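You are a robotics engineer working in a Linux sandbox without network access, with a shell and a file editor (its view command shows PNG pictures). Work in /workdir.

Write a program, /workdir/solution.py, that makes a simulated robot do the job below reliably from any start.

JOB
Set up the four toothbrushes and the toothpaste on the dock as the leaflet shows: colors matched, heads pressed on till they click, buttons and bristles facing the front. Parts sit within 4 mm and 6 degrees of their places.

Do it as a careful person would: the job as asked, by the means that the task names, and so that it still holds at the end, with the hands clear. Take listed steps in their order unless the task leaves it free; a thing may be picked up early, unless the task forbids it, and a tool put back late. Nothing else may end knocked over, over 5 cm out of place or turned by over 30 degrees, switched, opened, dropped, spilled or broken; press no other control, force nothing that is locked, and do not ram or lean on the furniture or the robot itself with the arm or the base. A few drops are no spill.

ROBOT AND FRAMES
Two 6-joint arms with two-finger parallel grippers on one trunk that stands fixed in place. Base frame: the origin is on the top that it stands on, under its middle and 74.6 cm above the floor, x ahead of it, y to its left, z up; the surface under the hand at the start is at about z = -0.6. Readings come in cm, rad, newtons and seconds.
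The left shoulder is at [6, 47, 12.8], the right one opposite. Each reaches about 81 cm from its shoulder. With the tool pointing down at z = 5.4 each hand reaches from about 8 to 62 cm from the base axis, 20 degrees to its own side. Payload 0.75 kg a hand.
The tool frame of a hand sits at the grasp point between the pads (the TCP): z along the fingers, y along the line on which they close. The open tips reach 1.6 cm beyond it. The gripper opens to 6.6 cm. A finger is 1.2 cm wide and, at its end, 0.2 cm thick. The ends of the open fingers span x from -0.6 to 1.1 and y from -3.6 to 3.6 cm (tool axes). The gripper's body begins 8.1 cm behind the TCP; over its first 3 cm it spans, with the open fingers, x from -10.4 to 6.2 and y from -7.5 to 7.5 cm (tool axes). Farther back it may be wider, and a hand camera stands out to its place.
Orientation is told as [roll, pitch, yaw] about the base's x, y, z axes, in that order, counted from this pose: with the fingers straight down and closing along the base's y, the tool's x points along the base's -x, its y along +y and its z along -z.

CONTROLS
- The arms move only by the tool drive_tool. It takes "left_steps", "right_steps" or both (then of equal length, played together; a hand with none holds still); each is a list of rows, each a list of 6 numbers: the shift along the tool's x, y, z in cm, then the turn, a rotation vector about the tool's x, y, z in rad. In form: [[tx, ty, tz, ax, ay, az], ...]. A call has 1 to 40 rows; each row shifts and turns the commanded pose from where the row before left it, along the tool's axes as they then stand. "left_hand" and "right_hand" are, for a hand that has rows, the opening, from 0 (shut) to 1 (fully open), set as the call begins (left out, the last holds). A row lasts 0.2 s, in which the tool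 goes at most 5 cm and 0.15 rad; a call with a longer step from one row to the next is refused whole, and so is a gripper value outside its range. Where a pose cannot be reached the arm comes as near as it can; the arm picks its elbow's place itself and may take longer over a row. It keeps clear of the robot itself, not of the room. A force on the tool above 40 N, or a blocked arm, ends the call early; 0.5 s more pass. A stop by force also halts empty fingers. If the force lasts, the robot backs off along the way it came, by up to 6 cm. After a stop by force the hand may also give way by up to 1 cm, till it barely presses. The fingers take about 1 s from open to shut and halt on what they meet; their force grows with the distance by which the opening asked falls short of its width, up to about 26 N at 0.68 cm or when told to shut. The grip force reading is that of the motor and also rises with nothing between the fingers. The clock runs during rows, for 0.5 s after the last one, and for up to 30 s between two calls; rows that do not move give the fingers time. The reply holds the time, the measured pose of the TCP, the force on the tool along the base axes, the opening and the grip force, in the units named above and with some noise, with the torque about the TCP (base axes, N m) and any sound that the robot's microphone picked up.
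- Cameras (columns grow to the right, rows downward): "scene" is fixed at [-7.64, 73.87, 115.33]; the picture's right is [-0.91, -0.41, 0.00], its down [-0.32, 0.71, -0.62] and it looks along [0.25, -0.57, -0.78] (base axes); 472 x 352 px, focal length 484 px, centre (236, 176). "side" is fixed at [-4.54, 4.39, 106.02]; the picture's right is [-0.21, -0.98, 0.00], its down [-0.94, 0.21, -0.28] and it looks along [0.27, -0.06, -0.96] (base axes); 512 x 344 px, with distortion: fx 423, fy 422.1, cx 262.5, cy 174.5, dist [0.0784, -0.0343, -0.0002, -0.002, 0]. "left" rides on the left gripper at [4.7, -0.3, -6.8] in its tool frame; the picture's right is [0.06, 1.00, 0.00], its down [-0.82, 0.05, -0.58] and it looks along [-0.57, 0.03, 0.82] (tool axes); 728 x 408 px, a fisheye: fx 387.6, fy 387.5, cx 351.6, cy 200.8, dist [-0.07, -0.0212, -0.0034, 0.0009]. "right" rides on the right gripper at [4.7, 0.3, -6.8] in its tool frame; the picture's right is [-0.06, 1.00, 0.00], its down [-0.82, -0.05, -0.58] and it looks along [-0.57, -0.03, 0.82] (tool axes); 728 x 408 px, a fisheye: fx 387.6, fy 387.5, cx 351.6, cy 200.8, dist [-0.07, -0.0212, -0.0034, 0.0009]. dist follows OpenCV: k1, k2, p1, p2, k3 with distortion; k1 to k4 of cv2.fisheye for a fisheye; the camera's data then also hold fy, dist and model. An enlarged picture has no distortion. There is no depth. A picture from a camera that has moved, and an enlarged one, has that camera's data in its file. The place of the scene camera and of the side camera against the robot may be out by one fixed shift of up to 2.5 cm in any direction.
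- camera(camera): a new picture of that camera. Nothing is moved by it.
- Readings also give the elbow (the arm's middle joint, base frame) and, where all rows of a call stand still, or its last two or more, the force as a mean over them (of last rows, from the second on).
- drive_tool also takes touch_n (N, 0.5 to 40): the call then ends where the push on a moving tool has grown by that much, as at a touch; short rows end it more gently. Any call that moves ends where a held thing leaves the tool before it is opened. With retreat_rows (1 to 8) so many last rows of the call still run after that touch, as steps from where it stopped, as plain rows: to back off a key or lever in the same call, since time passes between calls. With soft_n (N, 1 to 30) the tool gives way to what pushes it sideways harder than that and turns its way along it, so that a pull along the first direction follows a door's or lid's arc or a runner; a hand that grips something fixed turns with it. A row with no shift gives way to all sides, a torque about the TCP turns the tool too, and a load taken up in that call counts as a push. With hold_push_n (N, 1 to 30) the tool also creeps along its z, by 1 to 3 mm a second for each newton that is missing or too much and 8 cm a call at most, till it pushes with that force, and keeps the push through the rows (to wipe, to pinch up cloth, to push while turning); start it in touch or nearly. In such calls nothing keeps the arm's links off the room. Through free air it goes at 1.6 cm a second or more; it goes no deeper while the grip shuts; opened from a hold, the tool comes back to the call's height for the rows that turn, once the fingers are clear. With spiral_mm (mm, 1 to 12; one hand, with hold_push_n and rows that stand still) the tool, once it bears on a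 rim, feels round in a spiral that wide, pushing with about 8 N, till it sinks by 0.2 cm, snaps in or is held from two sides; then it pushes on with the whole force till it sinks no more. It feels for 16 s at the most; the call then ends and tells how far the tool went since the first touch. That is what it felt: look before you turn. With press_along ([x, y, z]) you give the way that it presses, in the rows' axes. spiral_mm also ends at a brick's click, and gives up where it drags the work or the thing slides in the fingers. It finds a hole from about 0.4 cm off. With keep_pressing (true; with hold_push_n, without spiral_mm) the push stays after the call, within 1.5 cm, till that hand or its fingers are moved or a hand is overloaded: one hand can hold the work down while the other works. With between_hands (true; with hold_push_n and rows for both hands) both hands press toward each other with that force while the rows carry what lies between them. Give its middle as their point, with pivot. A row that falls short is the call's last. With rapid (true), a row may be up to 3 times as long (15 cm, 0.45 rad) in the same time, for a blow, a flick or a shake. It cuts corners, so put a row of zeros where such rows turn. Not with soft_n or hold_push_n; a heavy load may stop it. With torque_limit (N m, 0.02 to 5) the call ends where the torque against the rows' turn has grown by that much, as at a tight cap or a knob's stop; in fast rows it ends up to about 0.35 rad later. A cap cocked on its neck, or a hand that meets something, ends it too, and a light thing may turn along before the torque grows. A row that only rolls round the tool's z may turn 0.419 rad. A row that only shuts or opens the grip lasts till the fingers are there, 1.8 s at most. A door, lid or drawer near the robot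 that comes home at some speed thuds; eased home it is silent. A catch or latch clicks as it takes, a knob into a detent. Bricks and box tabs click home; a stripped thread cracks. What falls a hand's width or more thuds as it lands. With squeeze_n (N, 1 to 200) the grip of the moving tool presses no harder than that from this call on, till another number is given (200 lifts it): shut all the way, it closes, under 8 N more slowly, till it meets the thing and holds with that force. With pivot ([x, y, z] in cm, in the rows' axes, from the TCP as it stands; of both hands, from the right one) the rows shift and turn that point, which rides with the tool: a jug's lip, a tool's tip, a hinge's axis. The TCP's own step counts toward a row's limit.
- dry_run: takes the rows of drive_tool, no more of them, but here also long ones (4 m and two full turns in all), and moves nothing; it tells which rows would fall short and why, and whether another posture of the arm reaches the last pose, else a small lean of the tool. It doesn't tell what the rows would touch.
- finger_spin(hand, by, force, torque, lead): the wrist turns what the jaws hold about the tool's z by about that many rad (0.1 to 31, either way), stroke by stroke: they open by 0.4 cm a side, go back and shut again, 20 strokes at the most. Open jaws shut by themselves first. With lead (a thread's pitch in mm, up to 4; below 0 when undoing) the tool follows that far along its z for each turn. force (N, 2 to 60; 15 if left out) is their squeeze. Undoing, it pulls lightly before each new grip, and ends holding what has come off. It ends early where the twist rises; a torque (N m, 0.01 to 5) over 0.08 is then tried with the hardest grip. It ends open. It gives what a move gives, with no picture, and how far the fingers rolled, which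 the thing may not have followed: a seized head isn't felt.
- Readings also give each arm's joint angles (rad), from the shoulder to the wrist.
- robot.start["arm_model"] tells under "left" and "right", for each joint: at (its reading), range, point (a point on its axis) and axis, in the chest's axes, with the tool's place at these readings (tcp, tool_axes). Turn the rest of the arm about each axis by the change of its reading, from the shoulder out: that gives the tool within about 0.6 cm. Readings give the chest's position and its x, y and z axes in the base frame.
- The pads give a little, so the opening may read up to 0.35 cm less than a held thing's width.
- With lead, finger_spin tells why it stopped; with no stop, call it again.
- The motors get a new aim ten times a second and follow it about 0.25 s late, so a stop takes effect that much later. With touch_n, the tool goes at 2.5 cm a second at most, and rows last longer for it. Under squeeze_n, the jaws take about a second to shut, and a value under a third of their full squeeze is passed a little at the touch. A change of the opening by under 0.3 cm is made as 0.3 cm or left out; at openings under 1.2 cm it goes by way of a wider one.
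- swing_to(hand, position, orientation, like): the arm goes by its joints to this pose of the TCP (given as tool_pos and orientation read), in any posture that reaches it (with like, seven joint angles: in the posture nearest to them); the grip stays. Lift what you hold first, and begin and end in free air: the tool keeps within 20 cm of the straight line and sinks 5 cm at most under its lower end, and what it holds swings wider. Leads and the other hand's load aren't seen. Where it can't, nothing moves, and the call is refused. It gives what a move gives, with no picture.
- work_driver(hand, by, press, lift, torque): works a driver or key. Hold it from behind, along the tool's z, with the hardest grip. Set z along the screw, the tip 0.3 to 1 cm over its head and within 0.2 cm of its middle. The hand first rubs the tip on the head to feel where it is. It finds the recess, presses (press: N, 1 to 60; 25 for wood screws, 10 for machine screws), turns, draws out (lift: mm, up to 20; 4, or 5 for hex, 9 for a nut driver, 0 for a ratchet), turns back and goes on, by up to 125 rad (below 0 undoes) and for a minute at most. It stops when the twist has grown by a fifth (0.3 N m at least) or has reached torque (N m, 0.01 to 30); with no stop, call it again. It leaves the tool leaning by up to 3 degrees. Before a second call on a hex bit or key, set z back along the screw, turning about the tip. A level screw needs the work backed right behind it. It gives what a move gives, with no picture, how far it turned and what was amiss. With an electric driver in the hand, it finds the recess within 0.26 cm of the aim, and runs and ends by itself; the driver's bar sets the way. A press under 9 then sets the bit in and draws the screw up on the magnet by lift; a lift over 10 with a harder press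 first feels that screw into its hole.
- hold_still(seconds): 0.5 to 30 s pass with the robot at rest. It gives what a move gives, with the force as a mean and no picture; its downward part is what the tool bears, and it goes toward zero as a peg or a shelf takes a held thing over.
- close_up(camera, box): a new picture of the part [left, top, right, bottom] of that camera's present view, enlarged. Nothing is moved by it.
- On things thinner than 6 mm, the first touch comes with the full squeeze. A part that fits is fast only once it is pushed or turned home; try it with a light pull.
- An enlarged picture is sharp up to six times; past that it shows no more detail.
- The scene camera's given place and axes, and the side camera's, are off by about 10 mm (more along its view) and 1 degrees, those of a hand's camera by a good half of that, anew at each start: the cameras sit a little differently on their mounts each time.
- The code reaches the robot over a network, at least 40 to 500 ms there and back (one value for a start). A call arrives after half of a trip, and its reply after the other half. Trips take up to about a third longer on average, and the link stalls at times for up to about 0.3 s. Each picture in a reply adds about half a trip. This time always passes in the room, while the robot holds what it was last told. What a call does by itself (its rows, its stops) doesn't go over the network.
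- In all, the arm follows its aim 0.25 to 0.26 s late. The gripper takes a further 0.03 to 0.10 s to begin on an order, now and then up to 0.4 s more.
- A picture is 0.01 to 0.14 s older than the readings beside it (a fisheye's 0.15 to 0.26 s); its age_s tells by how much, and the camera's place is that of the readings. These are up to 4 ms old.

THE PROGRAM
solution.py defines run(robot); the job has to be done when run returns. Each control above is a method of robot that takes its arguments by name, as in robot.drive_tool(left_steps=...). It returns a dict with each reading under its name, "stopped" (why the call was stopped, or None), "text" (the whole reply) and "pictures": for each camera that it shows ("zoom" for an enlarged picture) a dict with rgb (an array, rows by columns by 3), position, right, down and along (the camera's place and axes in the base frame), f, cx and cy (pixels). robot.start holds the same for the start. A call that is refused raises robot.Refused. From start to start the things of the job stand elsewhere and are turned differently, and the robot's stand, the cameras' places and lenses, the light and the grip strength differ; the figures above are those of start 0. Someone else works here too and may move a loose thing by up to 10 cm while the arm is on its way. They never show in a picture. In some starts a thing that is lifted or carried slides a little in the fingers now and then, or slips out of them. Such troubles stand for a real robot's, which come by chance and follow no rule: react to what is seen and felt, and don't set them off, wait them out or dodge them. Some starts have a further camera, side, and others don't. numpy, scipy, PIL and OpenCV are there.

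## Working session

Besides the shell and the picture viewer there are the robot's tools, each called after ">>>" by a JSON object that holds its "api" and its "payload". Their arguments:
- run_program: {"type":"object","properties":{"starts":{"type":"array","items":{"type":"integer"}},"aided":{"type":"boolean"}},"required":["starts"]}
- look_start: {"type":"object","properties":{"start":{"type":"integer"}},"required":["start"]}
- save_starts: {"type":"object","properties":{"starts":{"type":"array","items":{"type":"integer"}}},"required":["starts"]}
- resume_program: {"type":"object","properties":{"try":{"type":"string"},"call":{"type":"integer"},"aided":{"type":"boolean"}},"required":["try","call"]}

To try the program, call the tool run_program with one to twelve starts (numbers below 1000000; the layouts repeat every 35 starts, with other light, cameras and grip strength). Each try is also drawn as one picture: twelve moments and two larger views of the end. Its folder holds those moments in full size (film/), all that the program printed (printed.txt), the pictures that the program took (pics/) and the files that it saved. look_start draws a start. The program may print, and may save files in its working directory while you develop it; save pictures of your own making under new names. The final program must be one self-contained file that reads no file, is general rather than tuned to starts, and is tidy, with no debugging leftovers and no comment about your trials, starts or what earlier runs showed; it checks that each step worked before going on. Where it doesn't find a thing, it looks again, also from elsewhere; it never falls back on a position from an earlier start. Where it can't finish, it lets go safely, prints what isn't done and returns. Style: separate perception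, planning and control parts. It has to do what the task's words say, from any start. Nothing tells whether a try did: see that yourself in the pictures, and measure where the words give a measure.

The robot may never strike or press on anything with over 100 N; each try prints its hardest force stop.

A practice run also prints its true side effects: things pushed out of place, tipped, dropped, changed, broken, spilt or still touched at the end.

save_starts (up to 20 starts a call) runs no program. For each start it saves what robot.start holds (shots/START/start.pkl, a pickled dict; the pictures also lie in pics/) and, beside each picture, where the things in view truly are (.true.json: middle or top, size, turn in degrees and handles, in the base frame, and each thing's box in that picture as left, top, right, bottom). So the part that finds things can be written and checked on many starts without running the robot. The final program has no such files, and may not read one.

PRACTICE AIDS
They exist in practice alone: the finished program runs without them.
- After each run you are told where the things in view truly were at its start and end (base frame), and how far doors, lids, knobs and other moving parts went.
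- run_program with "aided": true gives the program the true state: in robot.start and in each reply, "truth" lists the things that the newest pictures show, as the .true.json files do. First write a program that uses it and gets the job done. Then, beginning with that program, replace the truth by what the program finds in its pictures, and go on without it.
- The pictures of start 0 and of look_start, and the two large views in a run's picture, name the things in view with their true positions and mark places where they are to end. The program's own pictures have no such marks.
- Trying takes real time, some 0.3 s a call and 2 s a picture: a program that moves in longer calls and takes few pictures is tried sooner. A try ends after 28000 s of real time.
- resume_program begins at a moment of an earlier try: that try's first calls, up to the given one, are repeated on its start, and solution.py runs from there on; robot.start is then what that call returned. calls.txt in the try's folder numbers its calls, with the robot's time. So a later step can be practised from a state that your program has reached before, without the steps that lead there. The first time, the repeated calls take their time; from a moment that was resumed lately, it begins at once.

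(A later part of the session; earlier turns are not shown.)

```bash
cd /workdir; cat src/00_geometry.py src/05_arm.py src/10_shapes.py src/15_models.py
```

```text
"""Set up the toothbrush station: handles, rings, heads, covers and toothpaste, in the leaflet's order.

The file has five parts: geometry and models, perception, planning, control and the job itself.
Lengths are in cm, angles in rad.  A pose is a 4x4 matrix.  A part's frame has its origin in the
middle of its foot, z up its axis and -y toward its front (button, bristles, the dock's FRONT).
"""
from collections import deque
from contextlib import suppress
from copy import copy
from functools import cached_property

import cv2
import numpy as np
from scipy.optimize import least_squares
from scipy.sparse.csgraph import dijkstra
from scipy.spatial.transform import Rotation

cv2.setNumThreads(1)
DEG = np.pi / 180
RANDOM = np.random.default_rng(1)


class Setback(Exception):
    """A step did not work out; the caller looks again and tries anew."""


# ======================================================================================
# Geometry
# ======================================================================================

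def turn(axis, angle):
    """Pose(s) turned about the x (0), y (1) or z (2) axis."""
    angle = np.asarray(angle, float)
    pose = np.zeros(angle.shape + (4, 4))
    i, j = (axis + 1) % 3, (axis + 2) % 3
    pose[..., axis, axis] = pose[..., 3, 3] = 1
    pose[..., i, i] = pose[..., j, j] = np.cos(angle)
    pose[..., j, i] = np.sin(angle)
    pose[..., i, j] = -pose[..., j, i]
    return pose


def shift(offset):
    """Pose(s) shifted by the offset."""
    offset = np.asarray(offset, float)
    pose = np.tile(np.eye(4), offset.shape[:-1] + (1, 1))
    pose[..., :3, 3] = offset
    return pose


def up(height):
    return shift([0, 0, height])


def inverse(pose):
    return np.linalg.inv(pose)


def apply(pose, points):
    """Points (n x 3) carried by a pose or by a stack of poses."""
    return points @ np.swapaxes(pose[..., :3, :3], -1, -2) + pose[..., None, :3, 3]


def from_twist(twist):
    """Pose from a shift and a rotation vector."""
    pose = shift(twist[:3])
    pose[:3, :3] = Rotation.from_rotvec(twist[3:]).as_matrix()
    return pose


def to_twist(pose):
    return np.concatenate([pose[..., :3, 3], Rotation.from_matrix(pose[..., :3, :3]).as_rotvec()], -1)


def adjoint(pose):
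    """Matrix that takes a small twist from the pose's own frame to the outer frame."""
    rotation = pose[:3, :3]
    return np.block([[rotation, np.cross(pose[:3, 3], rotation.T).T], [np.zeros((3, 3)), rotation]])


def spread(pose, frame, shifts, turns):
    """Covariance, in the frame of `pose`, of independent shifts and turns along the axes of `frame`."""
    root = adjoint(inverse(pose) @ frame) * np.r_[np.broadcast_to(shifts, 3), np.broadcast_to(turns, 3)]
    return root @ root.T


def norm(vectors):
    return np.sqrt(np.einsum('...i,...i', vectors, vectors))


def unit(vectors):
    return vectors / (norm(vectors)[..., None] + 1e-12)


def wrap(angle):
    return (angle + np.pi) % (2 * np.pi) - np.pi


def yaw_of(pose):
    return np.arctan2(pose[1, 0] - pose[0, 1], pose[0, 0] + pose[1, 1])


def tilt_of(pose):
    return np.arccos(np.clip(pose[2, 2], -1, 1))


def upright(x, y, yaw, z=0.0):
    return shift([x, y, z]) @ turn(2, yaw)


def between(first, last, shares):
    """Poses on the straight way from one pose to another."""
    twist = to_twist(inverse(first) @ last)
    return np.array([first @ from_twist(share * twist) for share in shares])


def around(points, margin):
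    """The points, each moved by the margin in all six directions."""
    return (points[:, None] + margin * np.vstack([np.eye(3), -np.eye(3)])).reshape(-1, 3)


def box_corners(low, high):
    return np.stack(np.meshgrid(*zip(low, high)), -1).reshape(-1, 3)


def grid(low, high, step):
    """Points (x, y) that cover a rectangle."""
    return np.mgrid[low[0]:high[0]:step, low[1]:high[1]:step].reshape(2, -1).T.astype(float)
# Joint angles are kept in the right arm's sense; MIRROR turns an arm's readings into that.
SIDES = ('left', 'right')
MIRROR = {'left': np.array([-1, 1, 1, -1, 1, -1]), 'right': np.ones(6)}
# The ranges leave out the stretched elbow and the straight wrist, where the tool cannot be steered.
JOINT_LOW = np.array([-2.0, -1.7, 0.45, -2.95, 0.22, -2.95])
JOINT_HIGH = np.array([2.0, 1.17, 2.95, 2.95, 2.15, 2.95])
UPPER_ARM, FOREARM, HAND_LENGTH = np.array([5.955, 0, 30.0]), 30.0, 19.97
FULL_OPENING = 6.6
PINCH = np.array([0.3, 0, 0.7])  # where the pads hold a thing, in the tool's frame
DOWN = turn(1, np.pi)


class Kinematics:
    """An arm's geometry, with its errors: joint offsets and twists of its base and of its camera's mount."""

    ERROR_SIZES = np.repeat([0.015, 0.05, 0.6, 0.01, 0.6, 0.008], 3)

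    def __init__(self, shoulder, mount, errors=np.zeros(18)):
        self.offsets = errors[:6]
        self.base = shift(shoulder) @ from_twist(errors[6:12])
        self.mount = mount @ from_twist(errors[12:])

    def links(self, q):
        """Poses of the elbow, the wrist and the tool for joint readings (... x 6)."""
        q = q + self.offsets
        elbow = self.base @ turn(2, q[..., 0]) @ turn(1, q[..., 1]) @ shift(UPPER_ARM)
        wrist = elbow @ turn(1, q[..., 2] - np.pi / 2) @ shift([FOREARM, 0, 0]) @ turn(0, q[..., 3])
        tool = wrist @ turn(1, q[..., 4]) @ turn(0, q[..., 5]) @ (turn(1, np.pi / 2) @ up(HAND_LENGTH))
        return elbow, wrist, tool

    def tool(self, q):
        return self.links(q)[2]

    def camera(self, q):
        return self.tool(q) @ self.mount

    def levers(self, q, point):
        """How a point that rides with the tool moves with each joint, in cm per rad."""
        places = apply(self.tool(q + np.vstack([np.eye(6), np.zeros(6)]) * 1e-4), point[None])[:, 0]
        return (places[:6] - places[6]) / 1e-4

    def angles(self, tool):
        """Joint readings for tool poses, with the wrist bent forward; nan if out of reach."""
        tool = inverse(self.base) @ tool
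        wrist = tool[..., :3, 3] - HAND_LENGTH * tool[..., :3, 2]
        upper, crook, span = norm(UPPER_ARM), np.arctan2(UPPER_ARM[0], UPPER_ARM[2]), norm(wrist)
        span = np.where((span > 5) & (span < upper + FOREARM), span, np.nan)
        q0 = np.arctan2(wrist[..., 1], wrist[..., 0])
        q1 = (np.arccos(wrist[..., 2] / span) - crook
              - np.arccos((upper ** 2 + span ** 2 - FOREARM ** 2) / (2 * upper * span)))
        q2 = np.arccos((span ** 2 - upper ** 2 - FOREARM ** 2) / (2 * upper * FOREARM)) + crook
        rest = turn(1, np.pi / 2 - q1 - q2) @ turn(2, -q0) @ tool @ turn(1, -np.pi / 2)
        return np.stack([q0, q1, q2, np.arctan2(rest[..., 1, 0], -rest[..., 2, 0]),
                         np.arccos(np.clip(rest[..., 0, 0], -1, 1)),
                         np.arctan2(rest[..., 0, 1], rest[..., 0, 2])], -1) - self.offsets


def hand_balls(opening, closing=None):
    """Balls (x, y, z, r) in the tool's frame that cover the hand, and its fingertips' way to a smaller opening."""
    finger = np.array([[0, 0.12, 1.42, 0.2], [0.6, 0.12, 1.42, 0.2], [-0.15, 0.3, 0.9, 0.35], [0.65, 0.3, 0.9, 0.35],
                       [-0.35, 0.5, 0.1, 0.5], [0.7, 0.5, 0.1, 0.5], [-0.6, 0.85, -1, 0.75], [0.8, 0.85, -1, 0.75],
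                       [-1, 1.3, -2.5, 1.05], [1, 1.3, -2.5, 1.05], [-1.6, 1.65, -4.5, 1.3], [1.9, 1.65, -4.5, 1.3],
                       [-0.9, 1.7, -6.7, 1.4], [1.1, 1.7, -6.7, 1.4]])
    half = np.vstack([finger + [0, opening / 2, 0, 0], finger[:4] + [0, (closing or opening) / 2, 0, 0],
                      [[-0.6, 6.3, -8.9, 1.7], [0.9, 6.3, -8.9, 1.7], [0.1, 3.4, -9, 2.2], [-9.5, 1, -10.9, 2.2]]])
    middle = [[5.1, 0, -8.2, 1.3], [3.2, 0, -8.5, 1], [-3.2, 0, -10, 2.2], [-6.3, 0, -11.3, 3], [-0.4, 0, -11.3, 3.6],
              [0, 0, -15.5, 3.7], [0, 0, -20, 4]]
    return np.vstack([half, half * [1, -1, 1, 1], middle])


def finger_hulls(opening):
    """Corners of the convex pieces of both fingers, in the tool's frame."""
    slices = [(1.65, -0.25, 0.85, 0, 0.25), (-3.2, -2.3, 2.2, 0.4, 2.5), (-4.6, -2.9, 3.2, 0.5, 2.7),
              (-7.5, -2, 2.3, 0.3, 2.7)]
    return [np.array([[x, side * (y + opening / 2), z] for z, *span in pair for x in span[:2] for y in span[2:]])
            for pair in zip(slices, slices[1:]) for side in (1, -1)]
# ======================================================================================
# Models of the things
# ======================================================================================

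class Shape:
    """A thing's build: solids that block, hide and cast outlines, fixed edges such as rims, and probes,
    each two points on the thing and two beside it, by which it is told from its surroundings."""

    def __init__(self, name, detail=np.inf):
        self.name = name
        self.detail = detail              # pixels per cm beyond which its edges look too soft
        self.probes = np.zeros((0, 4, 3))
        self.cones = np.zeros((0, 6))     # x, y, z0, r0, z1, r1
        self.boxes = np.zeros((0, 2, 3))  # low corner, high corner
        self.flanks = np.zeros((0, 6))    # x, y, z, r, dr/dz, weight
        self.marks = np.zeros((0, 7))     # point, tangent, weight

    def lathe(self, profile, step, weight=1.0, at=(0, 0)):
        """Add a solid of revolution, given as (z, r) pairs."""
        for (z0, r0), (z1, r1) in zip(profile, profile[1:]):
            self.cones = np.vstack([self.cones, [*at, z0, r0, z1, r1]])
            count = round((z1 - z0) / step)
            slope = (r1 - r0) / (z1 - z0)
            for z in z0 + (np.arange(count) + 0.5) * (z1 - z0) / max(count, 1):
                self.flanks = np.vstack([self.flanks, [*at, z, r0 + slope * (z - z0), slope, weight]])
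        return self

    def box(self, low, high):
        self.boxes = np.concatenate([self.boxes, [[low, high]]])
        return self

    def loop(self, points, weight=1.0):
        """Add a smooth closed edge through the points."""
        tangents = unit(np.roll(points, -1, 0) - np.roll(points, 1, 0))
        self.marks = np.vstack([self.marks, np.c_[points, tangents, np.full(len(points), weight)]])
        return self

    def rim(self, z, r, count, weight=1.0, at=(0, 0)):
        angles = (np.arange(count) + 0.5) * 2 * np.pi / count
        return self.loop(np.c_[at[0] + r * np.cos(angles), at[1] + r * np.sin(angles), np.full(count, z)], weight)

    def line(self, corners, step, weight=1.0):
        """Add straight edges from corner to corner."""
        corners = np.array(corners, float)
        for a, b in zip(corners, corners[1:]):
            count = max(1, round(norm(b - a) / step))
            for share in (np.arange(count) + 0.5) / count:
                self.marks = np.vstack([self.marks, [*(a + share * (b - a)), *unit(b - a), weight]])
        return self

    def mount(self, other, height):
        """Add another shape, standing on this one's axis."""
        self.cones = np.vstack([self.cones, other.cones + [0, 0, height, 0, height, 0]])
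        self.boxes = np.vstack([self.boxes, other.boxes + [0, 0, height]])
        self.flanks = np.vstack([self.flanks, other.flanks + [0, 0, height, 0, 0, 0]])
        self.marks = np.vstack([self.marks, other.marks + [0, 0, height, 0, 0, 0, 0]])
        return self

    def probe(self, middles, inner, outer, way=(1, 0, 0)):
        """Add probes across the thing."""
        reach = np.outer([inner, -inner, outer, -outer], way)
        self.probes = np.concatenate([self.probes, np.array(middles, float)[:, None] + reach])
        return self

    @cached_property
    def bounds(self):
        x, y, z0, r0, z1, r1 = self.cones.T
        r = np.maximum(r0, r1)
        corners = np.vstack([np.c_[x - r, y - r, z0], np.c_[x + r, y + r, z1], self.boxes.reshape(-1, 3)])
        return np.array([corners.min(0), corners.max(0)])

    @property
    def height(self):
        return self.bounds[1, 2]

    @property
    def corners(self):
        return box_corners(*self.bounds)

    @cached_property
    def hull(self):
        """Points whose convex hull covers the solids."""
        x, y, z, r = np.vstack([self.cones[:, :4], self.cones[:, [0, 1, 4, 5]]]).T[..., None]
        angles = np.arange(12) * np.pi / 6
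        rims = np.stack(np.broadcast_arrays(x + r * np.cos(angles), y + r * np.sin(angles), z), -1)
        return np.vstack([rims.reshape(-1, 3)] + [box_corners(*box) for box in self.boxes])

    def radius(self, z):
        return np.interp(z, self.cones[:, [2, 4]].ravel(), self.cones[:, [3, 5]].ravel())

    def distance(self, points, far):
        """Distance of points from the solids, up to `far`."""
        near = ((points > self.bounds[0] - far) & (points < self.bounds[1] + far)).all(-1)
        p = points[near][:, None]
        x, y, z0, r0, z1, r1 = self.cones.T
        z = np.clip(p[..., 2], z0, z1)
        outward = np.hypot(p[..., 0] - x, p[..., 1] - y) - r0 - (r1 - r0) * (z - z0) / (z1 - z0)
        result = np.full(points.shape[:-1], float(far))
        result[near] = np.hstack([np.hypot(np.maximum(outward, 0), p[..., 2] - z),
                                  norm(p - np.clip(p, self.boxes[:, 0], self.boxes[:, 1]))]).min(1, initial=far)
        return result

    def edges(self, eye):
        """All edge samples (point, tangent, weight) for an eye in the shape's frame, hidden or not."""
        x, y, z, r, slope, weight = self.flanks.T
        toward = np.arctan2(eye[1] - y, eye[0] - x)
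        cosine = (r + slope * (eye[2] - z)) / (np.hypot(eye[0] - x, eye[1] - y) + 1e-9)
        samples = [self.marks]
        for side in (1, -1):
            angle = toward + side * np.arccos(np.clip(cosine, -1, 1))
            c, s = np.cos(angle), np.sin(angle)
            samples.append(np.stack([x + r * c, y + r * s, z, slope * c, slope * s, np.ones_like(z),
                                     weight * (np.abs(cosine) < 0.95)], 1))
        return np.vstack(samples)

    def outline(self, eye):
        """The edge samples that the shape itself does not hide, weighted by how long they look."""
        samples = self.edges(eye)
        samples[:, 6] *= norm(np.cross(unit(samples[:, :3] - eye), samples[:, 3:6]))
        return samples[(samples[:, 6] > 0) & ~self.hides(eye, samples[:, :3], -0.015)]

    def hides(self, eye, points, margin):
        """Which points lie behind the solids, grown by the margin."""
        ray = eye - points + 1e-9
        hidden = np.zeros(len(points), bool)
        if len(self.cones):
            x, y, z0, r0, z1, r1 = self.cones.T
            slope = (r1 - r0) / (z1 - z0)
            (px, py, pz), (dx, dy, dz) = points.T[..., None], ray.T[..., None]
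            ta, tb = (z0 - margin - pz) / dz, (z1 + margin - pz) / dz
            first, last = np.maximum(np.minimum(ta, tb), 0), np.minimum(np.maximum(ta, tb), 1)
            radius, growth = r0 + margin + slope * (pz - z0), slope * dz
            a = dx * dx + dy * dy - growth * growth
            b = (px - x) * dx + (py - y) * dy - radius * growth
            c = (px - x) ** 2 + (py - y) ** 2 - radius * radius
            for t in (first, last, np.clip(-b / (a + 1e-12), first, last)):
                hidden |= ((first < last) & ((a * t + 2 * b) * t + c < 0)).any(1)
        for low, high in self.boxes:
            ta, tb = (low - margin - points) / ray, (high + margin - points) / ray
            hidden |= np.maximum(np.minimum(ta, tb).max(1), 0) < np.minimum(np.maximum(ta, tb).min(1), 1)
        return hidden
COLOURS = ('blue', 'pink', 'green', 'orange')
SOCKET_X = {'blue': -12.5, 'pink': -6.5, 'green': -0.5, 'orange': 5.5, 'teal': 12.2}
SOCKET_FLOOR, SOCKET_TOP = 1.42, 4.2
HANDLE_SHOULDER, RING_HEIGHT, TRAY_TOP = 12.17, 0.7, 0.8
WORK_AREA = (-6, -68), (66, 58)
LEAFLET_LEAN = turn(0, -32 * DEG)


def on_axis(heights):
    return np.outer(heights, [0, 0, 1.0])


def build_dock():
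    shape = Shape('dock')
    for colour, x in SOCKET_X.items():
        outer, inner = (2.285, 1.86) if colour == 'teal' else (1.937, 1.497)
        shape.lathe([(SOCKET_FLOOR, outer), (SOCKET_TOP, outer)], 0.9, 0.5, (x, 0))
        shape.rim(SOCKET_TOP, outer, 20, 0.7, (x, 0)).rim(SOCKET_TOP, inner, 20, 1, (x, 0))
        if colour != 'teal':
            shape.rim(1.62, outer + 0.01, 16, 1, (x, 0)).rim(2.34, outer + 0.01, 16, 1, (x, 0))
    border = [(13.763 * sx + 2.225 * np.cos(angle), 2.256 * sy + 2.225 * np.sin(angle))
              for quarter, (sx, sy) in enumerate([(1, 1), (-1, 1), (-1, -1), (1, -1)])
              for angle in (quarter + np.linspace(0, 1, 5)) * np.pi / 2]
    for z, weight in ((1.376, 1), (0.287, 0.6)):
        shape.line([(x, y, z) for x, y in border + border[:1]], 1.1, weight)
    for x, y in ((15.9, 2), (13.5, 4.4), (15.1, 3.6)):
        shape.box([-x, -y, 0], [x, y, 1.3])
    shape.probe([(x, 0, 1.5) for x in (-13, -9.5, -3.5, 2.5, 8.7, 13)], 3.2, 6.5, (0, 1, 0))
    return shape.probe([(0, y, 1.5) for y in (-2, 2)], 14.7, 18)


def build_tray():
    shape = Shape('tray').box([-11, -8, 0], [11, 8, TRAY_TOP])
    for z, weight in ((TRAY_TOP, 1), (0.05, 0.4)):
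        shape.line([(x, y, z) for x, y in ((11, 8), (-11, 8), (-11, -8), (11, -8), (11, 8))], 1, weight)
    for x in (-8.25, -2.75, 2.75, 8.25):
        shape.lathe([(TRAY_TOP, 0.9), (1.8, 0.9)], 9, at=(x, 5.48)).rim(1.8, 0.9, 12, 1, (x, 5.48))
        shape.lathe([(TRAY_TOP, 0.7), (1.4, 0.7), (1.45, 0.32), (2, 0.32)], 9, at=(x, 0))
        shape.lathe([(TRAY_TOP, 0.18), (2.2, 0.18)], 9, at=(x, -5.5))
    shape.probe([(x, 0, TRAY_TOP) for x in (-9.5, 0, 9.5)], 7, 9.5, (0, 1, 0))
    return shape.probe([(0, y, TRAY_TOP) for y in (-6.5, -3, 3, 6.5)], 10, 12.5)


def build_leaflet():
    shape = Shape('leaflet').box([-21.1, 0, 0], [21.1, 14, 31])
    shape.line([(-21.1, 0, 28), (-21.1, 0, 0.7), (21.1, 0, 0.7), (21.1, 0, 28)], 1)
    ends = [[(x, 0, z), (x, 0, z + 1.5), (1.2 * x, 0, z), (1.3 * x, 0, z)] for x in (-19.8, 19.8) for z in (2, 5)]
    foot = [[(x, 0, 2.1), (x + 1, 0, 2.4), (x, -1, -0.6), (x + 1, -1.6, -1)] for x in (-19, -10, -2, 8, 18)]
    shape.probes = np.array(ends + foot)
    return shape


def build_handle():
    shape = Shape('handle')
    shape.lathe([(0, 1.44), (3, 1.46), (8.5, 1.455), (10.3, 1.395), (HANDLE_SHOULDER, 1.305)], 0.45)
    shape.lathe([(HANDLE_SHOULDER, 0.556), (12.78, 0.556)], 0.2).lathe([(12.78, 0.24), (14.8, 0.24), (15, 0.12)], 0.2)
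    shape.rim(0.05, 1.44, 20, 0.5).rim(2.87, 1.48, 20).rim(3.2, 1.48, 20)
    return shape.rim(HANDLE_SHOULDER, 1.305, 24).rim(12.78, 0.556, 12)


def build_shaft():
    """A handle's upper end."""
    shape = Shape('shaft').lathe([(10.3, 1.395), (HANDLE_SHOULDER, 1.305)], 0.3).rim(HANDLE_SHOULDER, 1.305, 40)
    shape.lathe([(HANDLE_SHOULDER, 0.556), (12.78, 0.556)], 0.15).rim(12.78, 0.556, 32)
    return shape.lathe([(12.78, 0.24), (14.8, 0.24), (15, 0.12)], 0.1)


def build_ring():
    shape = Shape('ring').lathe([(0, 1.3), (0.6, 1.3), (RING_HEIGHT, 1.24)], 0.3)
    return shape.rim(0.02, 1.3, 32).rim(0.6, 1.3, 32, 0.6).rim(0.69, 1.245, 32).rim(0.69, 0.66, 20)


def build_head():
    shape = Shape('head')
    shape.lathe([(0, 0.98), (0.44, 0.985), (2.15, 0.585), (3.98, 0.36), (5.4, 0.333)], 0.18)
    return shape.rim(0.01, 0.98, 24).rim(0.36, 0.99, 24).box([-0.55, -0.8, 5.4], [0.55, 0.42, 7.6])


def build_cover():
    shape = Shape('cover', 36).lathe([(0, 1.28), (7.87, 1.27), (8.4, 0.497)], 0.35)
    return shape.rim(0, 1.28, 24).rim(0, 1.06, 24).rim(8.4, 0.497, 16).rim(7.87, 1.27, 24, 0.6)


def build_paste():
    shape = Shape('toothpaste')
    shape.lathe([(0, 1.8), (3.57, 1.81), (10.59, 1.815), (13.78, 1.745), (14.2, 1.39)], 0.5)
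    shape.rim(0.15, 1.8, 24, 0.5).rim(3.57, 1.82, 24).rim(10.59, 1.82, 24)
    return shape.rim(11.49, 1.8, 24).rim(14.2, 1.39, 24)


def build_fingertips():
    """The open fingers' edges that their camera sees, in the tool's frame."""
    edge = np.array([[1.592, 4.259, -1.282], [0.767, 3.521, 1.718], [0.767, 3.342, 1.718], [-0.137, 3.281, 1.551],
                     [-1.265, 3.608, -1.449]])
    return Shape('fingertips').line(edge, 0.1).line(edge * [1, -1, 1], 0.1)


FINGERTIPS = build_fingertips()
DOCK, TRAY, LEAFLET = build_dock(), build_tray(), build_leaflet()
HANDLE, RING, HEAD, COVER, PASTE = build_handle(), build_ring(), build_head(), build_cover(), build_paste()
ROUND = np.linspace(0, 2 * np.pi, 40, endpoint=False)
BUTTON = np.c_[0.55 * np.cos(ROUND), np.full(len(ROUND), -1.53), 7.96 + 0.94 * np.sin(ROUND)]
HANDLE_WITH_BUTTON = build_handle().loop(BUTTON, 1.5)
# The patch that tells a part's front, and the piece that hides it from behind, as corners of convex bodies.
FRONTS = {HANDLE: (BUTTON, np.c_[1.45 * np.cos(ROUND), 1.45 * np.sin(ROUND), np.resize([3, 12], len(ROUND))]),
          HEAD: (box_corners([-0.46, -0.84, 5.52], [0.46, 0, 7.34]), box_corners([-0.52, 0, 5.4], [0.52, 0.4, 7.55]))}
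# What shows beneath a part as it is put on: a shape in its support's frame, and the heights over its seat that matter.
SEATS = {HANDLE: DOCK, PASTE: DOCK, RING: build_shaft(), HEAD: build_shaft().mount(RING, HANDLE_SHOULDER),
         COVER: Shape('brush').mount(RING, HANDLE_SHOULDER).mount(HEAD, HANDLE_SHOULDER + RING_HEIGHT)}
MOUTHS = {HANDLE: [2.8], PASTE: [2.8], RING: [0.8, 1.5], HEAD: [0.3, 1.5], COVER: [2, 6]}
# The heights between which a part wears its colour.
BANDS = {HANDLE: (3.6, 11.6), RING: (0.3, 0.6), HEAD: (0.16, 0.3), COVER: (1, 7), PASTE: (4, 10)}
TRUNK = Shape('trunk').lathe([(0, 6.3), (5, 6.3), (14, 4), (100, 3)], 999)
ARM_BASE = Shape('arm base').box([-22, -10.2, 0], [10.2, 10.2, 1.2]).lathe([(1, 9), (2.5, 6.5), (17, 6)], 999)
ARM_BASE.box([-19, -5, 0], [0, 5, 6])
PARKED_ARM = Shape('parked arm').box([-20, -8, 20], [28, 8, 70])


class Thing:
    """A thing on the table: its shape and colour, its pose (None while unknown) and where on what it belongs."""

    def __init__(self, shape, colour, support=None, seat=None):
        self.shape, self.colour, self.support, self.seat = shape, colour, support, seat
        self.name = f'{colour} {shape.name}'
        self.pose = self.last_place = None
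        self.setbacks = 0
        self.held = self.front_known = self.clicked = self.done = False

    def lose(self, place):
        """The thing is no longer where it was, but likely near the given place."""
        self.pose, self.last_place = None, place
        self.held = self.front_known = self.clicked = self.done = False

    @property
    def middle(self):
        return apply(self.pose, self.shape.bounds).mean(0)

    @property
    def corners(self):
        return apply(self.pose, self.shape.corners)

    @property
    def stance(self):
        """The pose, shifted to rest on the origin."""
        return shift(-np.r_[self.middle[:2], apply(self.pose, self.shape.hull)[:, 2].min()]) @ self.pose

    @property
    def goal(self):
        return self.support.pose @ self.seat

    @property
    def mouth(self):
        """Points round the place where the part goes onto its support."""
        return around(apply(self.goal, on_axis(MOUTHS[self.shape])), 1.4)

    @property
    def offset(self):
        """The pose as seen from the goal."""
        return inverse(self.goal) @ self.pose

    def sits(self, lift=0.0):
        """Whether it stands on its seat, or up to `lift` over it, however it is turned."""
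        offset = self.offset
        return norm(offset[:2, 3]) < 0.6 and -0.45 < offset[2, 3] < lift + 0.3 and tilt_of(offset) < 5.5 * DEG


class Scene:
    """All that is known of the table, whose top is the plane z = 0.  `parts` is in the leaflet's order."""

    def __init__(self, shoulders):
        self.dock, self.tray, self.leaflet = Thing(DOCK, 'white'), Thing(TRAY, 'wood'), Thing(LEAFLET, 'white')
        sockets = {colour: shift([x, 0, SOCKET_FLOOR]) for colour, x in SOCKET_X.items()}
        handles = [Thing(HANDLE, colour, self.dock, sockets[colour]) for colour in COLOURS]
        on_ring = up(HANDLE_SHOULDER + RING_HEIGHT)
        self.steps = [handles,
                      [Thing(RING, handle.colour, handle, up(HANDLE_SHOULDER)) for handle in handles],
                      [Thing(HEAD, handle.colour, handle, on_ring) for handle in handles],
                      [Thing(COVER, 'clear', handle, on_ring) for handle in handles],
                      [Thing(PASTE, 'teal', self.dock, sockets['teal'])]]
        self.parts = sum(self.steps, [])
        self.things = [self.dock, self.tray, self.leaflet] + self.parts
        self.bases = {side: upright(*shoulder[:2], 0) for side, shoulder in shoulders.items()}

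    def missing(self):
        return [thing for thing in self.things if thing.pose is None and not thing.held]

    def solids(self, without=()):
        """(shape, pose) of all that stands on the table."""
        things = [(thing.shape, thing.pose) for thing in self.things if thing.pose is not None and thing not in without]
        return things + [(TRUNK, np.eye(4))] + [(ARM_BASE, pose) for pose in self.bases.values()]

    def screens(self, without=()):
        """The solids that cannot be seen through."""
        return [(shape, pose) for shape, pose in self.solids(without) if shape is not COVER]

    def ground(self, points):
        """The points (x, y) with the height of what a thing would rest on there."""
        points = np.pad(points[:, :2], ((0, 0), (0, 1)))
        for thing, top in ((self.tray, TRAY_TOP), (self.dock, SOCKET_FLOOR)):
            if thing.pose is not None:
                points[(np.abs(apply(inverse(thing.pose), points)) < thing.shape.bounds[1])[:, :2].all(1), 2] = top
        return points
```

```bash
cd /workdir; cat src/20_view.py src/30_fit.py src/35_search.py src/37_detect.py src/38_spin.py
```

```text
# ======================================================================================
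# Perception
# ======================================================================================

# Colours as log(red / green) and log(blue / green).
TINTS = {'blue': (-0.4, 0.7), 'pink': (0.26, 0.08), 'green': (-0.56, -0.5), 'orange': (0.44, -0.6),
         'teal': (-1.1, 0.03), 'wood': (0.08, -0.17)}


class View:
    """An undistorted picture with its camera's pose and the colour that white has in that camera.

    `free` marks the pixels that the fingers leave."""

    def __init__(self, picture, pose, white):
        self.white = white
        light = cv2.GaussianBlur(np.square(picture['rgb'], dtype=np.float32), (0, 0), 0.8)
        self.rgb = np.rint(np.sqrt(light)).astype(np.uint8)
        self.f = picture['f']
        self.centre = np.array([picture['cx'], picture['cy']]) - 0.5
        self.size = np.array(self.rgb.shape[1::-1])
        self.free = np.pad(np.ones(self.size[::-1] - 2, np.uint8), 1)
        self.place(pose)

    def place(self, pose):
        self.pose, self.back, self.eye = pose, inverse(pose), pose[:3, 3]

    def coarsened(self, f):
        """The view with a focal length of at most f."""
        if f >= self.f:
            return self
        view = copy(self)
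        view.size = (self.size * f / self.f).astype(int)
        view.rgb = cv2.resize(self.rgb, view.size, interpolation=cv2.INTER_AREA)
        view.free = cv2.resize(self.free, view.size, interpolation=cv2.INTER_NEAREST)
        view.f, view.centre = self.f * view.size[0] / self.size[0], (self.centre + 0.5) * view.size / self.size - 0.5
        return view

    def project(self, points):
        local = points @ self.back[:3, :3].T + self.back[:3, 3]
        return local[..., :2] / np.maximum(local[..., 2:], 1e-3) * self.f + self.centre

    def cells(self, x, y, z):
        """Flat indices of the pixels nearest to points in the camera's frame."""
        (width, height), scale = self.size.tolist(), self.f / np.maximum(z, 1)
        column = np.clip(x * scale + float(self.centre[0] + 0.5), 0, width - 1).astype(np.int32)
        return np.clip(y * scale + float(self.centre[1] + 0.5), 0, height - 1).astype(np.int32) * width + column

    def pixels_at(self, points):
        return self.rgb.reshape(-1, 3)[self.cells(*apply(self.back, points).T)]

    def shows(self, points):
        pixels = self.project(points)
        inside = ((pixels > 3) & (pixels < self.size - 4)).all(-1)
        cells = np.where(inside[..., None], pixels + 0.5, 0).astype(int)
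        return inside & (self.free[cells[..., 1], cells[..., 0]] > 0)

    def paint(self, mask, corners, value, margin=0):
        """Set the pixels of a mask that a convex body covers."""
        hull = cv2.convexHull(np.clip(self.project(corners) + 0.5, -2e4, 2e4).astype(np.int32))
        cv2.fillConvexPoly(mask, hull, value)
        return cv2.polylines(mask, [hull], True, value, int(2 * margin) + 1)

    def levels(self, rgb):
        return np.log(rgb * np.float32(self.white.mean() / self.white) + 8)

    def tints(self, rgb):
        levels = self.levels(rgb)
        return levels[..., ::2] - levels[..., 1:2]

    def cue(self, colour):
        """How well each pixel goes with a colour, from 0 to 1."""
        if colour == 'white':
            red, green, blue = np.moveaxis(self.levels(self.rgb), 2, 0)
            return np.clip(0.5 * np.minimum(np.minimum(red, green), blue) - 1.8 - np.abs(blue - red), 0, 1)
        tint, tints = np.float32(TINTS[colour]), self.tints(self.rgb)
        along, aside = tints @ tint / (tint @ tint), tints @ (tint[::-1] * np.float32([1, -1])) / (tint @ tint)
        return np.clip(np.minimum(along, 1) - np.maximum(np.abs(aside) - 0.2 * along, 0), 0, 1)

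    @cached_property
    def grain(self):
        """Each pixel's edge as a complex number: its strength (0 to 1), at twice the angle at which it runs."""
        logs = cv2.GaussianBlur(np.log(self.rgb + np.float32(30)), (0, 0), 1)
        x, y = cv2.Sobel(logs, -1, 1, 0), cv2.Sobel(logs, -1, 0, 1)
        field = cv2.GaussianBlur(np.dstack([(y * y - x * x).sum(2), -2 * (x * y).sum(2)]), (0, 0), 1.4)
        return (field[..., 0] + 1j * field[..., 1]) / (norm(field) + 0.002)

    def edges_across(self, pixels, normals, reach, keep=5):
        """Offsets and strengths (0 to 1) of the clearest edges on a line across each pixel."""
        across = np.arange(-reach - 2, reach + 3)[None, :, None] * normals[:, None] + pixels[:, None]
        along = normals[:, None, ::-1] * [1, -1]
        lines = [cv2.remap(self.rgb, (across + side * along).astype(np.float32), None, cv2.INTER_LINEAR,
                           borderMode=cv2.BORDER_REPLICATE).astype(np.float32) for side in (-3, -1, 1, 3)]
        mean = sum(lines) / 4
        light = mean ** 2.4
        rise = norm(light[:, 2:] - light[:, :-2])
        askew = norm(lines[3] - lines[0])[:, 2:-2] / 3
        before, here, after = rise[:, :-2], rise[:, 1:-1], rise[:, 2:]
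        contrast = np.maximum(norm(mean[:, 3:-1] - mean[:, 1:-3]) - askew, 0) / (mean[:, 2:-2].mean(2) + 60)
        strength = np.where((here > before) & (here >= after), contrast ** 2 / (contrast ** 2 + 0.03 ** 2), 0)
        offset = np.arange(-reach, reach + 1) + 0.5 * (after - before) / np.maximum(2 * here - before - after, 1e-3)
        best = np.argsort(strength * (np.abs(np.arange(-reach, reach + 1)) * 0.3 / reach - 1), 1)[:, :keep]
        strength = np.take_along_axis(strength, best, 1)
        return np.where(strength > 0, np.take_along_axis(offset, best, 1), 0).astype(np.float32), strength
class Fit:
    """Where a shape was found: pose, its covariance, the share of its edges that were seen (score),
    and the share that could be seen at all (shown)."""

    def __init__(self, pose, cov, score, shown):
        self.pose, self.cov, self.score, self.shown = pose, cov, score, shown

    def good(self, shown):
        return self.score > 0.55 and self.shown > shown


def hidden(eye, points, screens):
    """Which points lie behind one of the screens, given as (shape, pose)."""
    result = np.zeros(len(points), bool)
    for shape, pose in screens:
        local = apply(inverse(pose), np.vstack([eye, points]))
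        if (local.min(0) < shape.bounds[1]).all() and (local.max(0) > shape.bounds[0]).all():
            result |= shape.hides(local[0], local[1:], 0.03)
    return result


def visible_edges(view, shape, pose, screens):
    """Edge samples of a shape that a view can show, and the share that they are of its outline."""
    samples = shape.outline(apply(inverse(pose), view.eye[None])[0])
    points = apply(pose, samples[:, :3])
    seen = view.shows(points)
    if seen.any():
        seen[seen] = ~hidden(view.eye, points[seen], screens)
    return samples[seen], samples[seen, 6].sum() / (samples[:, 6].sum() + 1e-9)


def edge_motion(view, pose, samples):
    """Pixels and picture normals of edge samples, and how a twist of the pose moves them along these."""
    relative = view.back @ pose
    points = apply(relative, samples[:, :3])
    tangents = samples[:, 3:6] @ relative[:3, :3].T
    flat = points[:, :2] / points[:, 2:]
    along = unit(tangents[:, :2] - flat * tangents[:, 2:])
    normals = np.stack([-along[:, 1], along[:, 0]], 1)
    pull = (np.c_[normals, -(normals * flat).sum(1)] * view.f / points[:, 2:]) @ relative[:3, :3]
    return flat * view.f + view.centre, normals, np.c_[pull, np.cross(samples[:, :3], pull)]


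def align(motion, offsets, strengths, weights, pull, starts, width):
    """Slide edge samples onto picture edges from several starts; return the best step and its information.

    Steps are in units of the prior's deviations, and `pull` is where the prior's middle lies."""
    trust = 60 / max(weights.sum(), 40)
    squares = (motion[:, :, None] * motion[:, None, :]).reshape(len(motion), -1)
    steps = starts
    for sigma in np.geomspace(max(width, 1.5), 1.2, 9 if width > 3 else 4):
        gaps = offsets - (steps @ motion.T).astype(np.float32)[..., None]
        shares = strengths * np.exp(gaps * gaps * np.float32(-0.5 / sigma ** 2))
        match = shares.max(2)
        shares *= (weights * trust / (shares.sum(2) + 0.25))[..., None] / sigma
        information = (shares.sum(2) @ squares).reshape(-1, 6, 6) + np.eye(6)
        steps = np.linalg.solve(information, ((shares * offsets).sum(2) @ motion + pull)[..., None])[..., 0]
    best = np.argmax(match @ weights / weights.sum() - 0.004 * ((steps - pull) ** 2).sum(1))
    return steps[best], information[best], match[best] @ weights / weights.sum()


def fit_shape(views, shape, pose, cov, screens=(), tries=40):
    """Fit a shape to the edges in the views, near a pose with the given covariance.

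    `screens` lists (shape, pose) of things that may hide it."""
    views = [view.coarsened(shape.detail * norm(view.eye - apply(pose, shape.marks[:, :3]).mean(0))) for view in views]
    values, vectors = np.linalg.eigh(cov)
    root = vectors * np.sqrt(np.maximum(values, 1e-12))
    scatter = np.random.default_rng(0).normal(size=(tries, 6)) * 1.2
    scatter[0] = 0
    gone = np.zeros(6)
    for scale, count in ((1, tries), (0.25, max(1, tries // 4)), (0, 1)):
        found, shown = [], 0
        for view in views:
            samples, share = visible_edges(view, shape, pose, screens)
            if len(samples) >= 8:
                pixels, normals, motion = edge_motion(view, pose, samples)
                motion = motion @ root
                reach = int(np.clip(2.8 * scale * np.percentile(norm(motion), 80), 6, 110))
                found.append((motion, *view.edges_across(pixels, normals, reach), samples[:, 6]))
                shown = max(shown, share)
        if not found:
            return Fit(pose, cov, 0.0, 0.0)
        motion, offsets, strengths, weights = (np.concatenate(column) for column in zip(*found))
        width = min(0.6 * scale * np.median(norm(motion)), 25)
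        step, information, score = align(motion, offsets, strengths, weights, -gone, scale * scatter[:count], width)
        pose = pose @ from_twist(root @ step)
        gone += step
    return Fit(pose, root @ np.linalg.inv(information) @ root.T, score, shown)
def standing(count=1):
    """Upright stances, evenly turned."""
    return turn(2, np.arange(count) * 2 * np.pi / count)


TURNS = standing(36)


def lying(shape, count, tilt=np.pi / 2):
    """Stances of a slender thing on its side, with its middle over the origin."""
    foot = shape.radius(0) * np.sin(tilt)
    return standing(count) @ shift([-shape.height / 2 * np.sin(tilt), 0, foot]) @ turn(1, tilt)


def stances_of(shape):
    """The ways a thing may rest: lists of stances, each with how far it may be shifted and turned from them."""
    if shape in (DOCK, TRAY):
        return [(standing(72)[:36], [0.6, 0.6, 0.1], [0.003, 0.003, 0.04])]
    if shape is LEAFLET:
        return [(standing(120)[65:115] @ LEAFLET_LEAN, [0.8, 0.8, 0.1], [0.02, 0.02, 0.03])]
    if shape is RING:
        return [(np.array([up(0), up(0.6)]), 0.25, [0.05, 0.05, 0.001])]
    erect = (standing(), [0.3, 0.3, 0.15], [0.01, 0.01, 0.001])
    if shape is HEAD:
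        flat = lying(HEAD, 36, 94 * DEG)
        return [erect, (np.vstack([flat, up(0.6) @ flat]), 0.35, 0.12)]
    return [erect, (lying(shape, 48), [0.4, 0.4, 0.3], 0.07)]


def peaks(scores, stances, places, count, least):
    """Poses at the highest scores (by stance and place) that lie apart."""
    best, poses = scores.max(0), []
    while len(poses) < count and best.max(initial=0) > least:
        place = np.argmax(best)
        poses.append(shift(places[place]) @ stances[np.argmax(scores[:, place])])
        best[norm(places - places[place]) < 1.8] = 0
    return poses


def scan_contrast(views, thing, stances, places, count):
    """The likeliest poses of a large thing: where its colour shows on its probes and not beside them."""
    total, shown = np.zeros((2, len(stances), len(places)), np.float32)
    for view in views:
        near = np.flatnonzero((np.abs(view.project(places) - view.size / 2) < 0.58 * view.size).all(1))
        origins = apply(view.back, places[near]).T.astype(np.float32)
        cue = np.where(view.free > 0, view.cue(thing.colour), np.float32(-1))
        for index, stance in enumerate(stances):
            probes = (thing.shape.probes @ (view.back @ stance)[:3, :3].T).astype(np.float32)
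            values = cue.take(view.cells(*(probes.T[..., None] + origins[:, None, None])))
            seen = values.min(0) >= 0
            total[index, near] += (np.clip(4 * (values[:2].min(0) - values[2:].max(0)), 0, 1) * seen).mean(0)
            shown[index, near] += seen.mean(0)
    return peaks(total / (shown + 0.7), stances, places, count, 0.1)


def outline_match(view, grain, samples, stance, places):
    """How well the picture's edges run along the outline of a round part, in one stance at each of the places.

    `samples` are points and tangents of the outline as seen from the part's front."""
    axis = (view.back @ stance)[:3, 2].astype(np.float32)
    origins = apply(view.back, places + stance[:3, 3]).astype(np.float32)
    across = unit(np.cross(origins, axis))
    frames = np.stack([across, np.cross(axis, across), np.broadcast_to(axis, across.shape), origins]).transpose(2, 0, 1)
    x, y, z = np.c_[samples[:, :3], np.ones(len(samples))].astype(np.float32) @ frames
    dx, dy, dz = samples[:, 3:6].astype(np.float32) @ frames[:, :3]
    dx, dy = dx * z - x * dz, dy * z - y * dz
    edges = grain.take(view.cells(x, y, z))
    return ((edges.real * (dx * dx - dy * dy) + edges.imag * 2 * dx * dy) / (dx * dx + dy * dy + 1e-9)).mean(0)


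def scan_outlines(view, grain, shape, stances, places, count):
    """The likeliest poses of a round part, among the given stances at the given places."""
    samples = shape.outline(np.array([0, -20, 35] if tilt_of(stances[0]) < 1 else [0, -35, shape.height / 2]))
    samples = samples[np.linspace(0, len(samples) - 1, 36).astype(int)]
    middles = apply(view.back, places + (stances[0] @ up(shape.height / 2))[:3, 3])
    busy = cv2.blur(np.abs(grain), (45, 45)) * view.free
    places = places[(busy.take(view.cells(*middles.T)) > 0.2) & (norm(middles) < 52)]
    scores = np.array([outline_match(view, grain, samples, stance, places) for stance in stances])
    return peaks(scores, stances, places, count, 0.45)
def best_views(views, points, screens, count):
    """The views that show the points largest."""
    def merit(view):
        seen = view.shows(points) & ~hidden(view.eye, points, screens)
        return seen.mean() ** 2 * view.f / norm(points.mean(0) - view.eye)

    merits = np.array([merit(view) for view in views])
    return [views[index] for index in np.argsort(-merits)[:count] if merits[index] > 0.4 * merits.max()]


def find_large(views, thing, screens=(), slack=(0, 0)):
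    """The best fit of the dock, the tray or the leaflet; `slack` is what the cameras' height and tilt may be off."""
    (stances, shifts, turns), = stances_of(thing.shape)
    shifts, turns = np.add(shifts, [0, 0, slack[0]]), np.add(turns, [slack[1], slack[1], 0])
    fits = [Fit(None, None, 0.0, 0.0)]
    for pose in scan_contrast(views, thing, stances, np.pad(grid(*WORK_AREA, 1), ((0, 0), (0, 1))), 3):
        chosen = best_views(views, apply(pose, thing.shape.probes[:, :2].reshape(-1, 3)), screens, 4)
        for start in pose @ standing(1 if thing.shape is LEAFLET else 2):
            fits.append(fit_shape(chosen, thing.shape, start, spread(start, shift(start[:3, 3]), shifts, turns),
                                  screens, tries=80 // max(len(chosen), 1)))
    return max(fits, key=lambda fit: fit.score * (fit.shown > 0.5))


def unexplained_grain(view, scene):
    """The view's edges without those of the things that are known."""
    mask = view.free.copy()
    for shape, pose in scene.solids([scene.tray]):
        corners = apply(pose, shape.hull * [1, shape is not LEAFLET, 1])
        if shape not in (TRUNK, ARM_BASE) and (apply(view.back, corners)[:, 2] > 0).any():
            view.paint(mask, corners, 0, 3)
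    return view.grain * mask


def guesses(view, scene, shape):
    """Poses, with their covariances, at which the view may show a missing part of the shape."""
    places = scene.ground(grid(*WORK_AREA, 0.33))
    for solid, pose in scene.solids(scene.things):
        places = places[solid.distance(apply(inverse(pose), places), 1) > 0.5]
    for stances, shifts, turns in stances_of(shape):
        wanted = sum(part.shape is shape for part in scene.missing())
        if wanted:
            for pose in scan_outlines(view, unexplained_grain(view, scene), shape, stances, places, wanted + 2):
                yield pose, spread(pose, shift((pose @ up(shape.height / 2))[:3, 3]), shifts, turns)


def overlaps(shape, pose, solids):
    """Whether a part in this pose would stand inside one of the solids."""
    points = apply(pose, on_axis(np.linspace(0.2, 0.8, 5) * shape.height))
    return any((other.distance(apply(inverse(place), points), 1) < 0.15).mean() > 0.3 for other, place in solids)


def colour_of(view, shape, pose):
    """The colour that a part wears, or 'clear' if it shows none."""
    eye = apply(inverse(pose), view.eye[None])[0]
    heights, angles = (values.ravel() for values in np.meshgrid(
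        np.linspace(*BANDS[shape], 5), np.arctan2(eye[1], eye[0]) + np.linspace(-0.8, 0.8, 9)))
    radii = 0.99 * shape.radius(heights)
    points = apply(pose, np.c_[radii * np.cos(angles), radii * np.sin(angles), heights])
    tint = np.median(view.tints(view.pixels_at(points)), 0)
    if norm(tint) < (0.45 if shape is COVER else 0.15):
        return 'clear'
    return max(COLOURS + ('teal',), key=lambda colour: tint @ unit(np.array(TINTS[colour])))


def fit_again(view, thing, screens, slack):
    """Fit a thing near where it is known to be, `slack` being how far it may have shifted."""
    pose, shape = thing.pose, thing.shape
    if tilt_of(pose) > 6 * DEG:
        return fit_shape([view], shape, pose, spread(pose, shift(thing.middle), [slack, slack, 0.2], 0.05), screens)
    pose = upright(*pose[:2, 3], yaw_of(pose), pose[2, 3])
    turns = [0.003, 0.003, slack / 15] if thing.support is None else [0.03 if shape is RING else 0.012] * 2 + [1e-4]
    return fit_shape([view], shape, pose, spread(pose, pose, [slack, slack, 0.12], turns), screens)


def fit_in_hand(view, shape, tool, in_hand):
    """Fit a held part where it was in the hand; if that is poor, also as if it had slid and swung."""
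    pinch = tool @ shift(PINCH)

    def fit_from(slide, swing, slack):
        pose = pinch @ turn(1, swing) @ shift(-PINCH) @ in_hand @ up(slide)
        return fit_shape([view], shape, pose, spread(pose, pinch, [slack, 0.06, slack], [0.025, 0.3 * slack, 0.025]))

    unmoved = fit_from(0, 0, 0.15)
    if unmoved.score > 0.78:
        return unmoved
    moved = max((fit_from(slide * shape.height, swing, 0.35) for slide in (0.07, 0, -0.07, -0.14, -0.21)
                 for swing in (-0.5, -0.25, 0, 0.25, 0.5)), key=lambda fit: fit.score * (fit.shown > 0.6 * unmoved.shown))
    return moved if moved.score > unmoved.score + 0.08 else unmoved
def front_mask(view, shape, pose):
    """The pixels that show a part's button or bristles."""
    patch, shield = FRONTS[shape]
    mask = view.paint(np.zeros_like(view.free), apply(pose, patch), 1)
    if apply(inverse(pose), view.eye[None])[0, 1] > patch[:, 1].max():
        view.paint(mask, apply(pose, shield), 0)
    return mask & view.free


def front_evidence(view, shape, colour, pose):
    """For each of the TURNS of a part, the area (cm2) that looks like its front, less the area that does not."""
    cue = view.cue(colour)
    odds = np.clip(4 * (cue - 0.6) if shape is HEAD else 4 * (0.4 - cue), -1, 1)
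    masks = (front_mask(view, shape, turned) for turned in pose @ TURNS)
    pixel = norm(apply(pose, FRONTS[shape][0]).mean(0) - view.eye) / view.f
    return np.array([cv2.mean(odds, mask)[0] * cv2.countNonZero(mask) for mask in masks]) * pixel ** 2


def tuft_turn(view, pose):
    """The small turn about its axis that lines a head up with the streaks of its tufts."""
    rows, columns = np.nonzero(front_mask(view, HEAD, pose))
    grey = cv2.GaussianBlur(view.rgb.astype(np.float32).sum(2), (0, 0), 1)
    slopes = np.stack([cv2.Scharr(grey, -1, 1, 0)[rows, columns], cv2.Scharr(grey, -1, 0, 1)[rows, columns]], 1)
    flat = (np.c_[columns, rows] - view.centre) / view.f
    planes = unit(np.c_[slopes, -(slopes * flat).sum(1)]) @ (view.back @ pose)[:3, :3]
    angles = np.arange(-20, 20, 0.25) * DEG
    askew = planes[:, :2] @ [-np.sin(angles), np.cos(angles)]
    return angles[np.argmax(np.sqrt(norm(slopes)) @ np.exp(-0.5 * (askew / 0.05) ** 2))]


def fine_turn(view, shape, pose, screens):
    """The small turn that brings a part's pose onto its front; None if the view does not serve for that."""
    patch = apply(pose, FRONTS[shape][0])
    x, y, z = unit(view.eye - patch.mean(0)) @ pose[:3, :3]
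    LOG('  from', np.arctan2(x, -y) / DEG, np.arcsin(z) / DEG)
    if not view.shows(patch).all() or hidden(view.eye, patch, screens).any():
        return None
    if shape is HEAD:
        return tuft_turn(view, pose) if z > 0.3 and y < 0.4 else None
    if -y < abs(x) or z > 0.82:
        return None
    fit = fit_shape([view], HANDLE_WITH_BUTTON, pose, spread(pose, pose, 0.03, [0.003, 0.003, 0.1]), screens)
    return yaw_of(inverse(pose) @ fit.pose)
```

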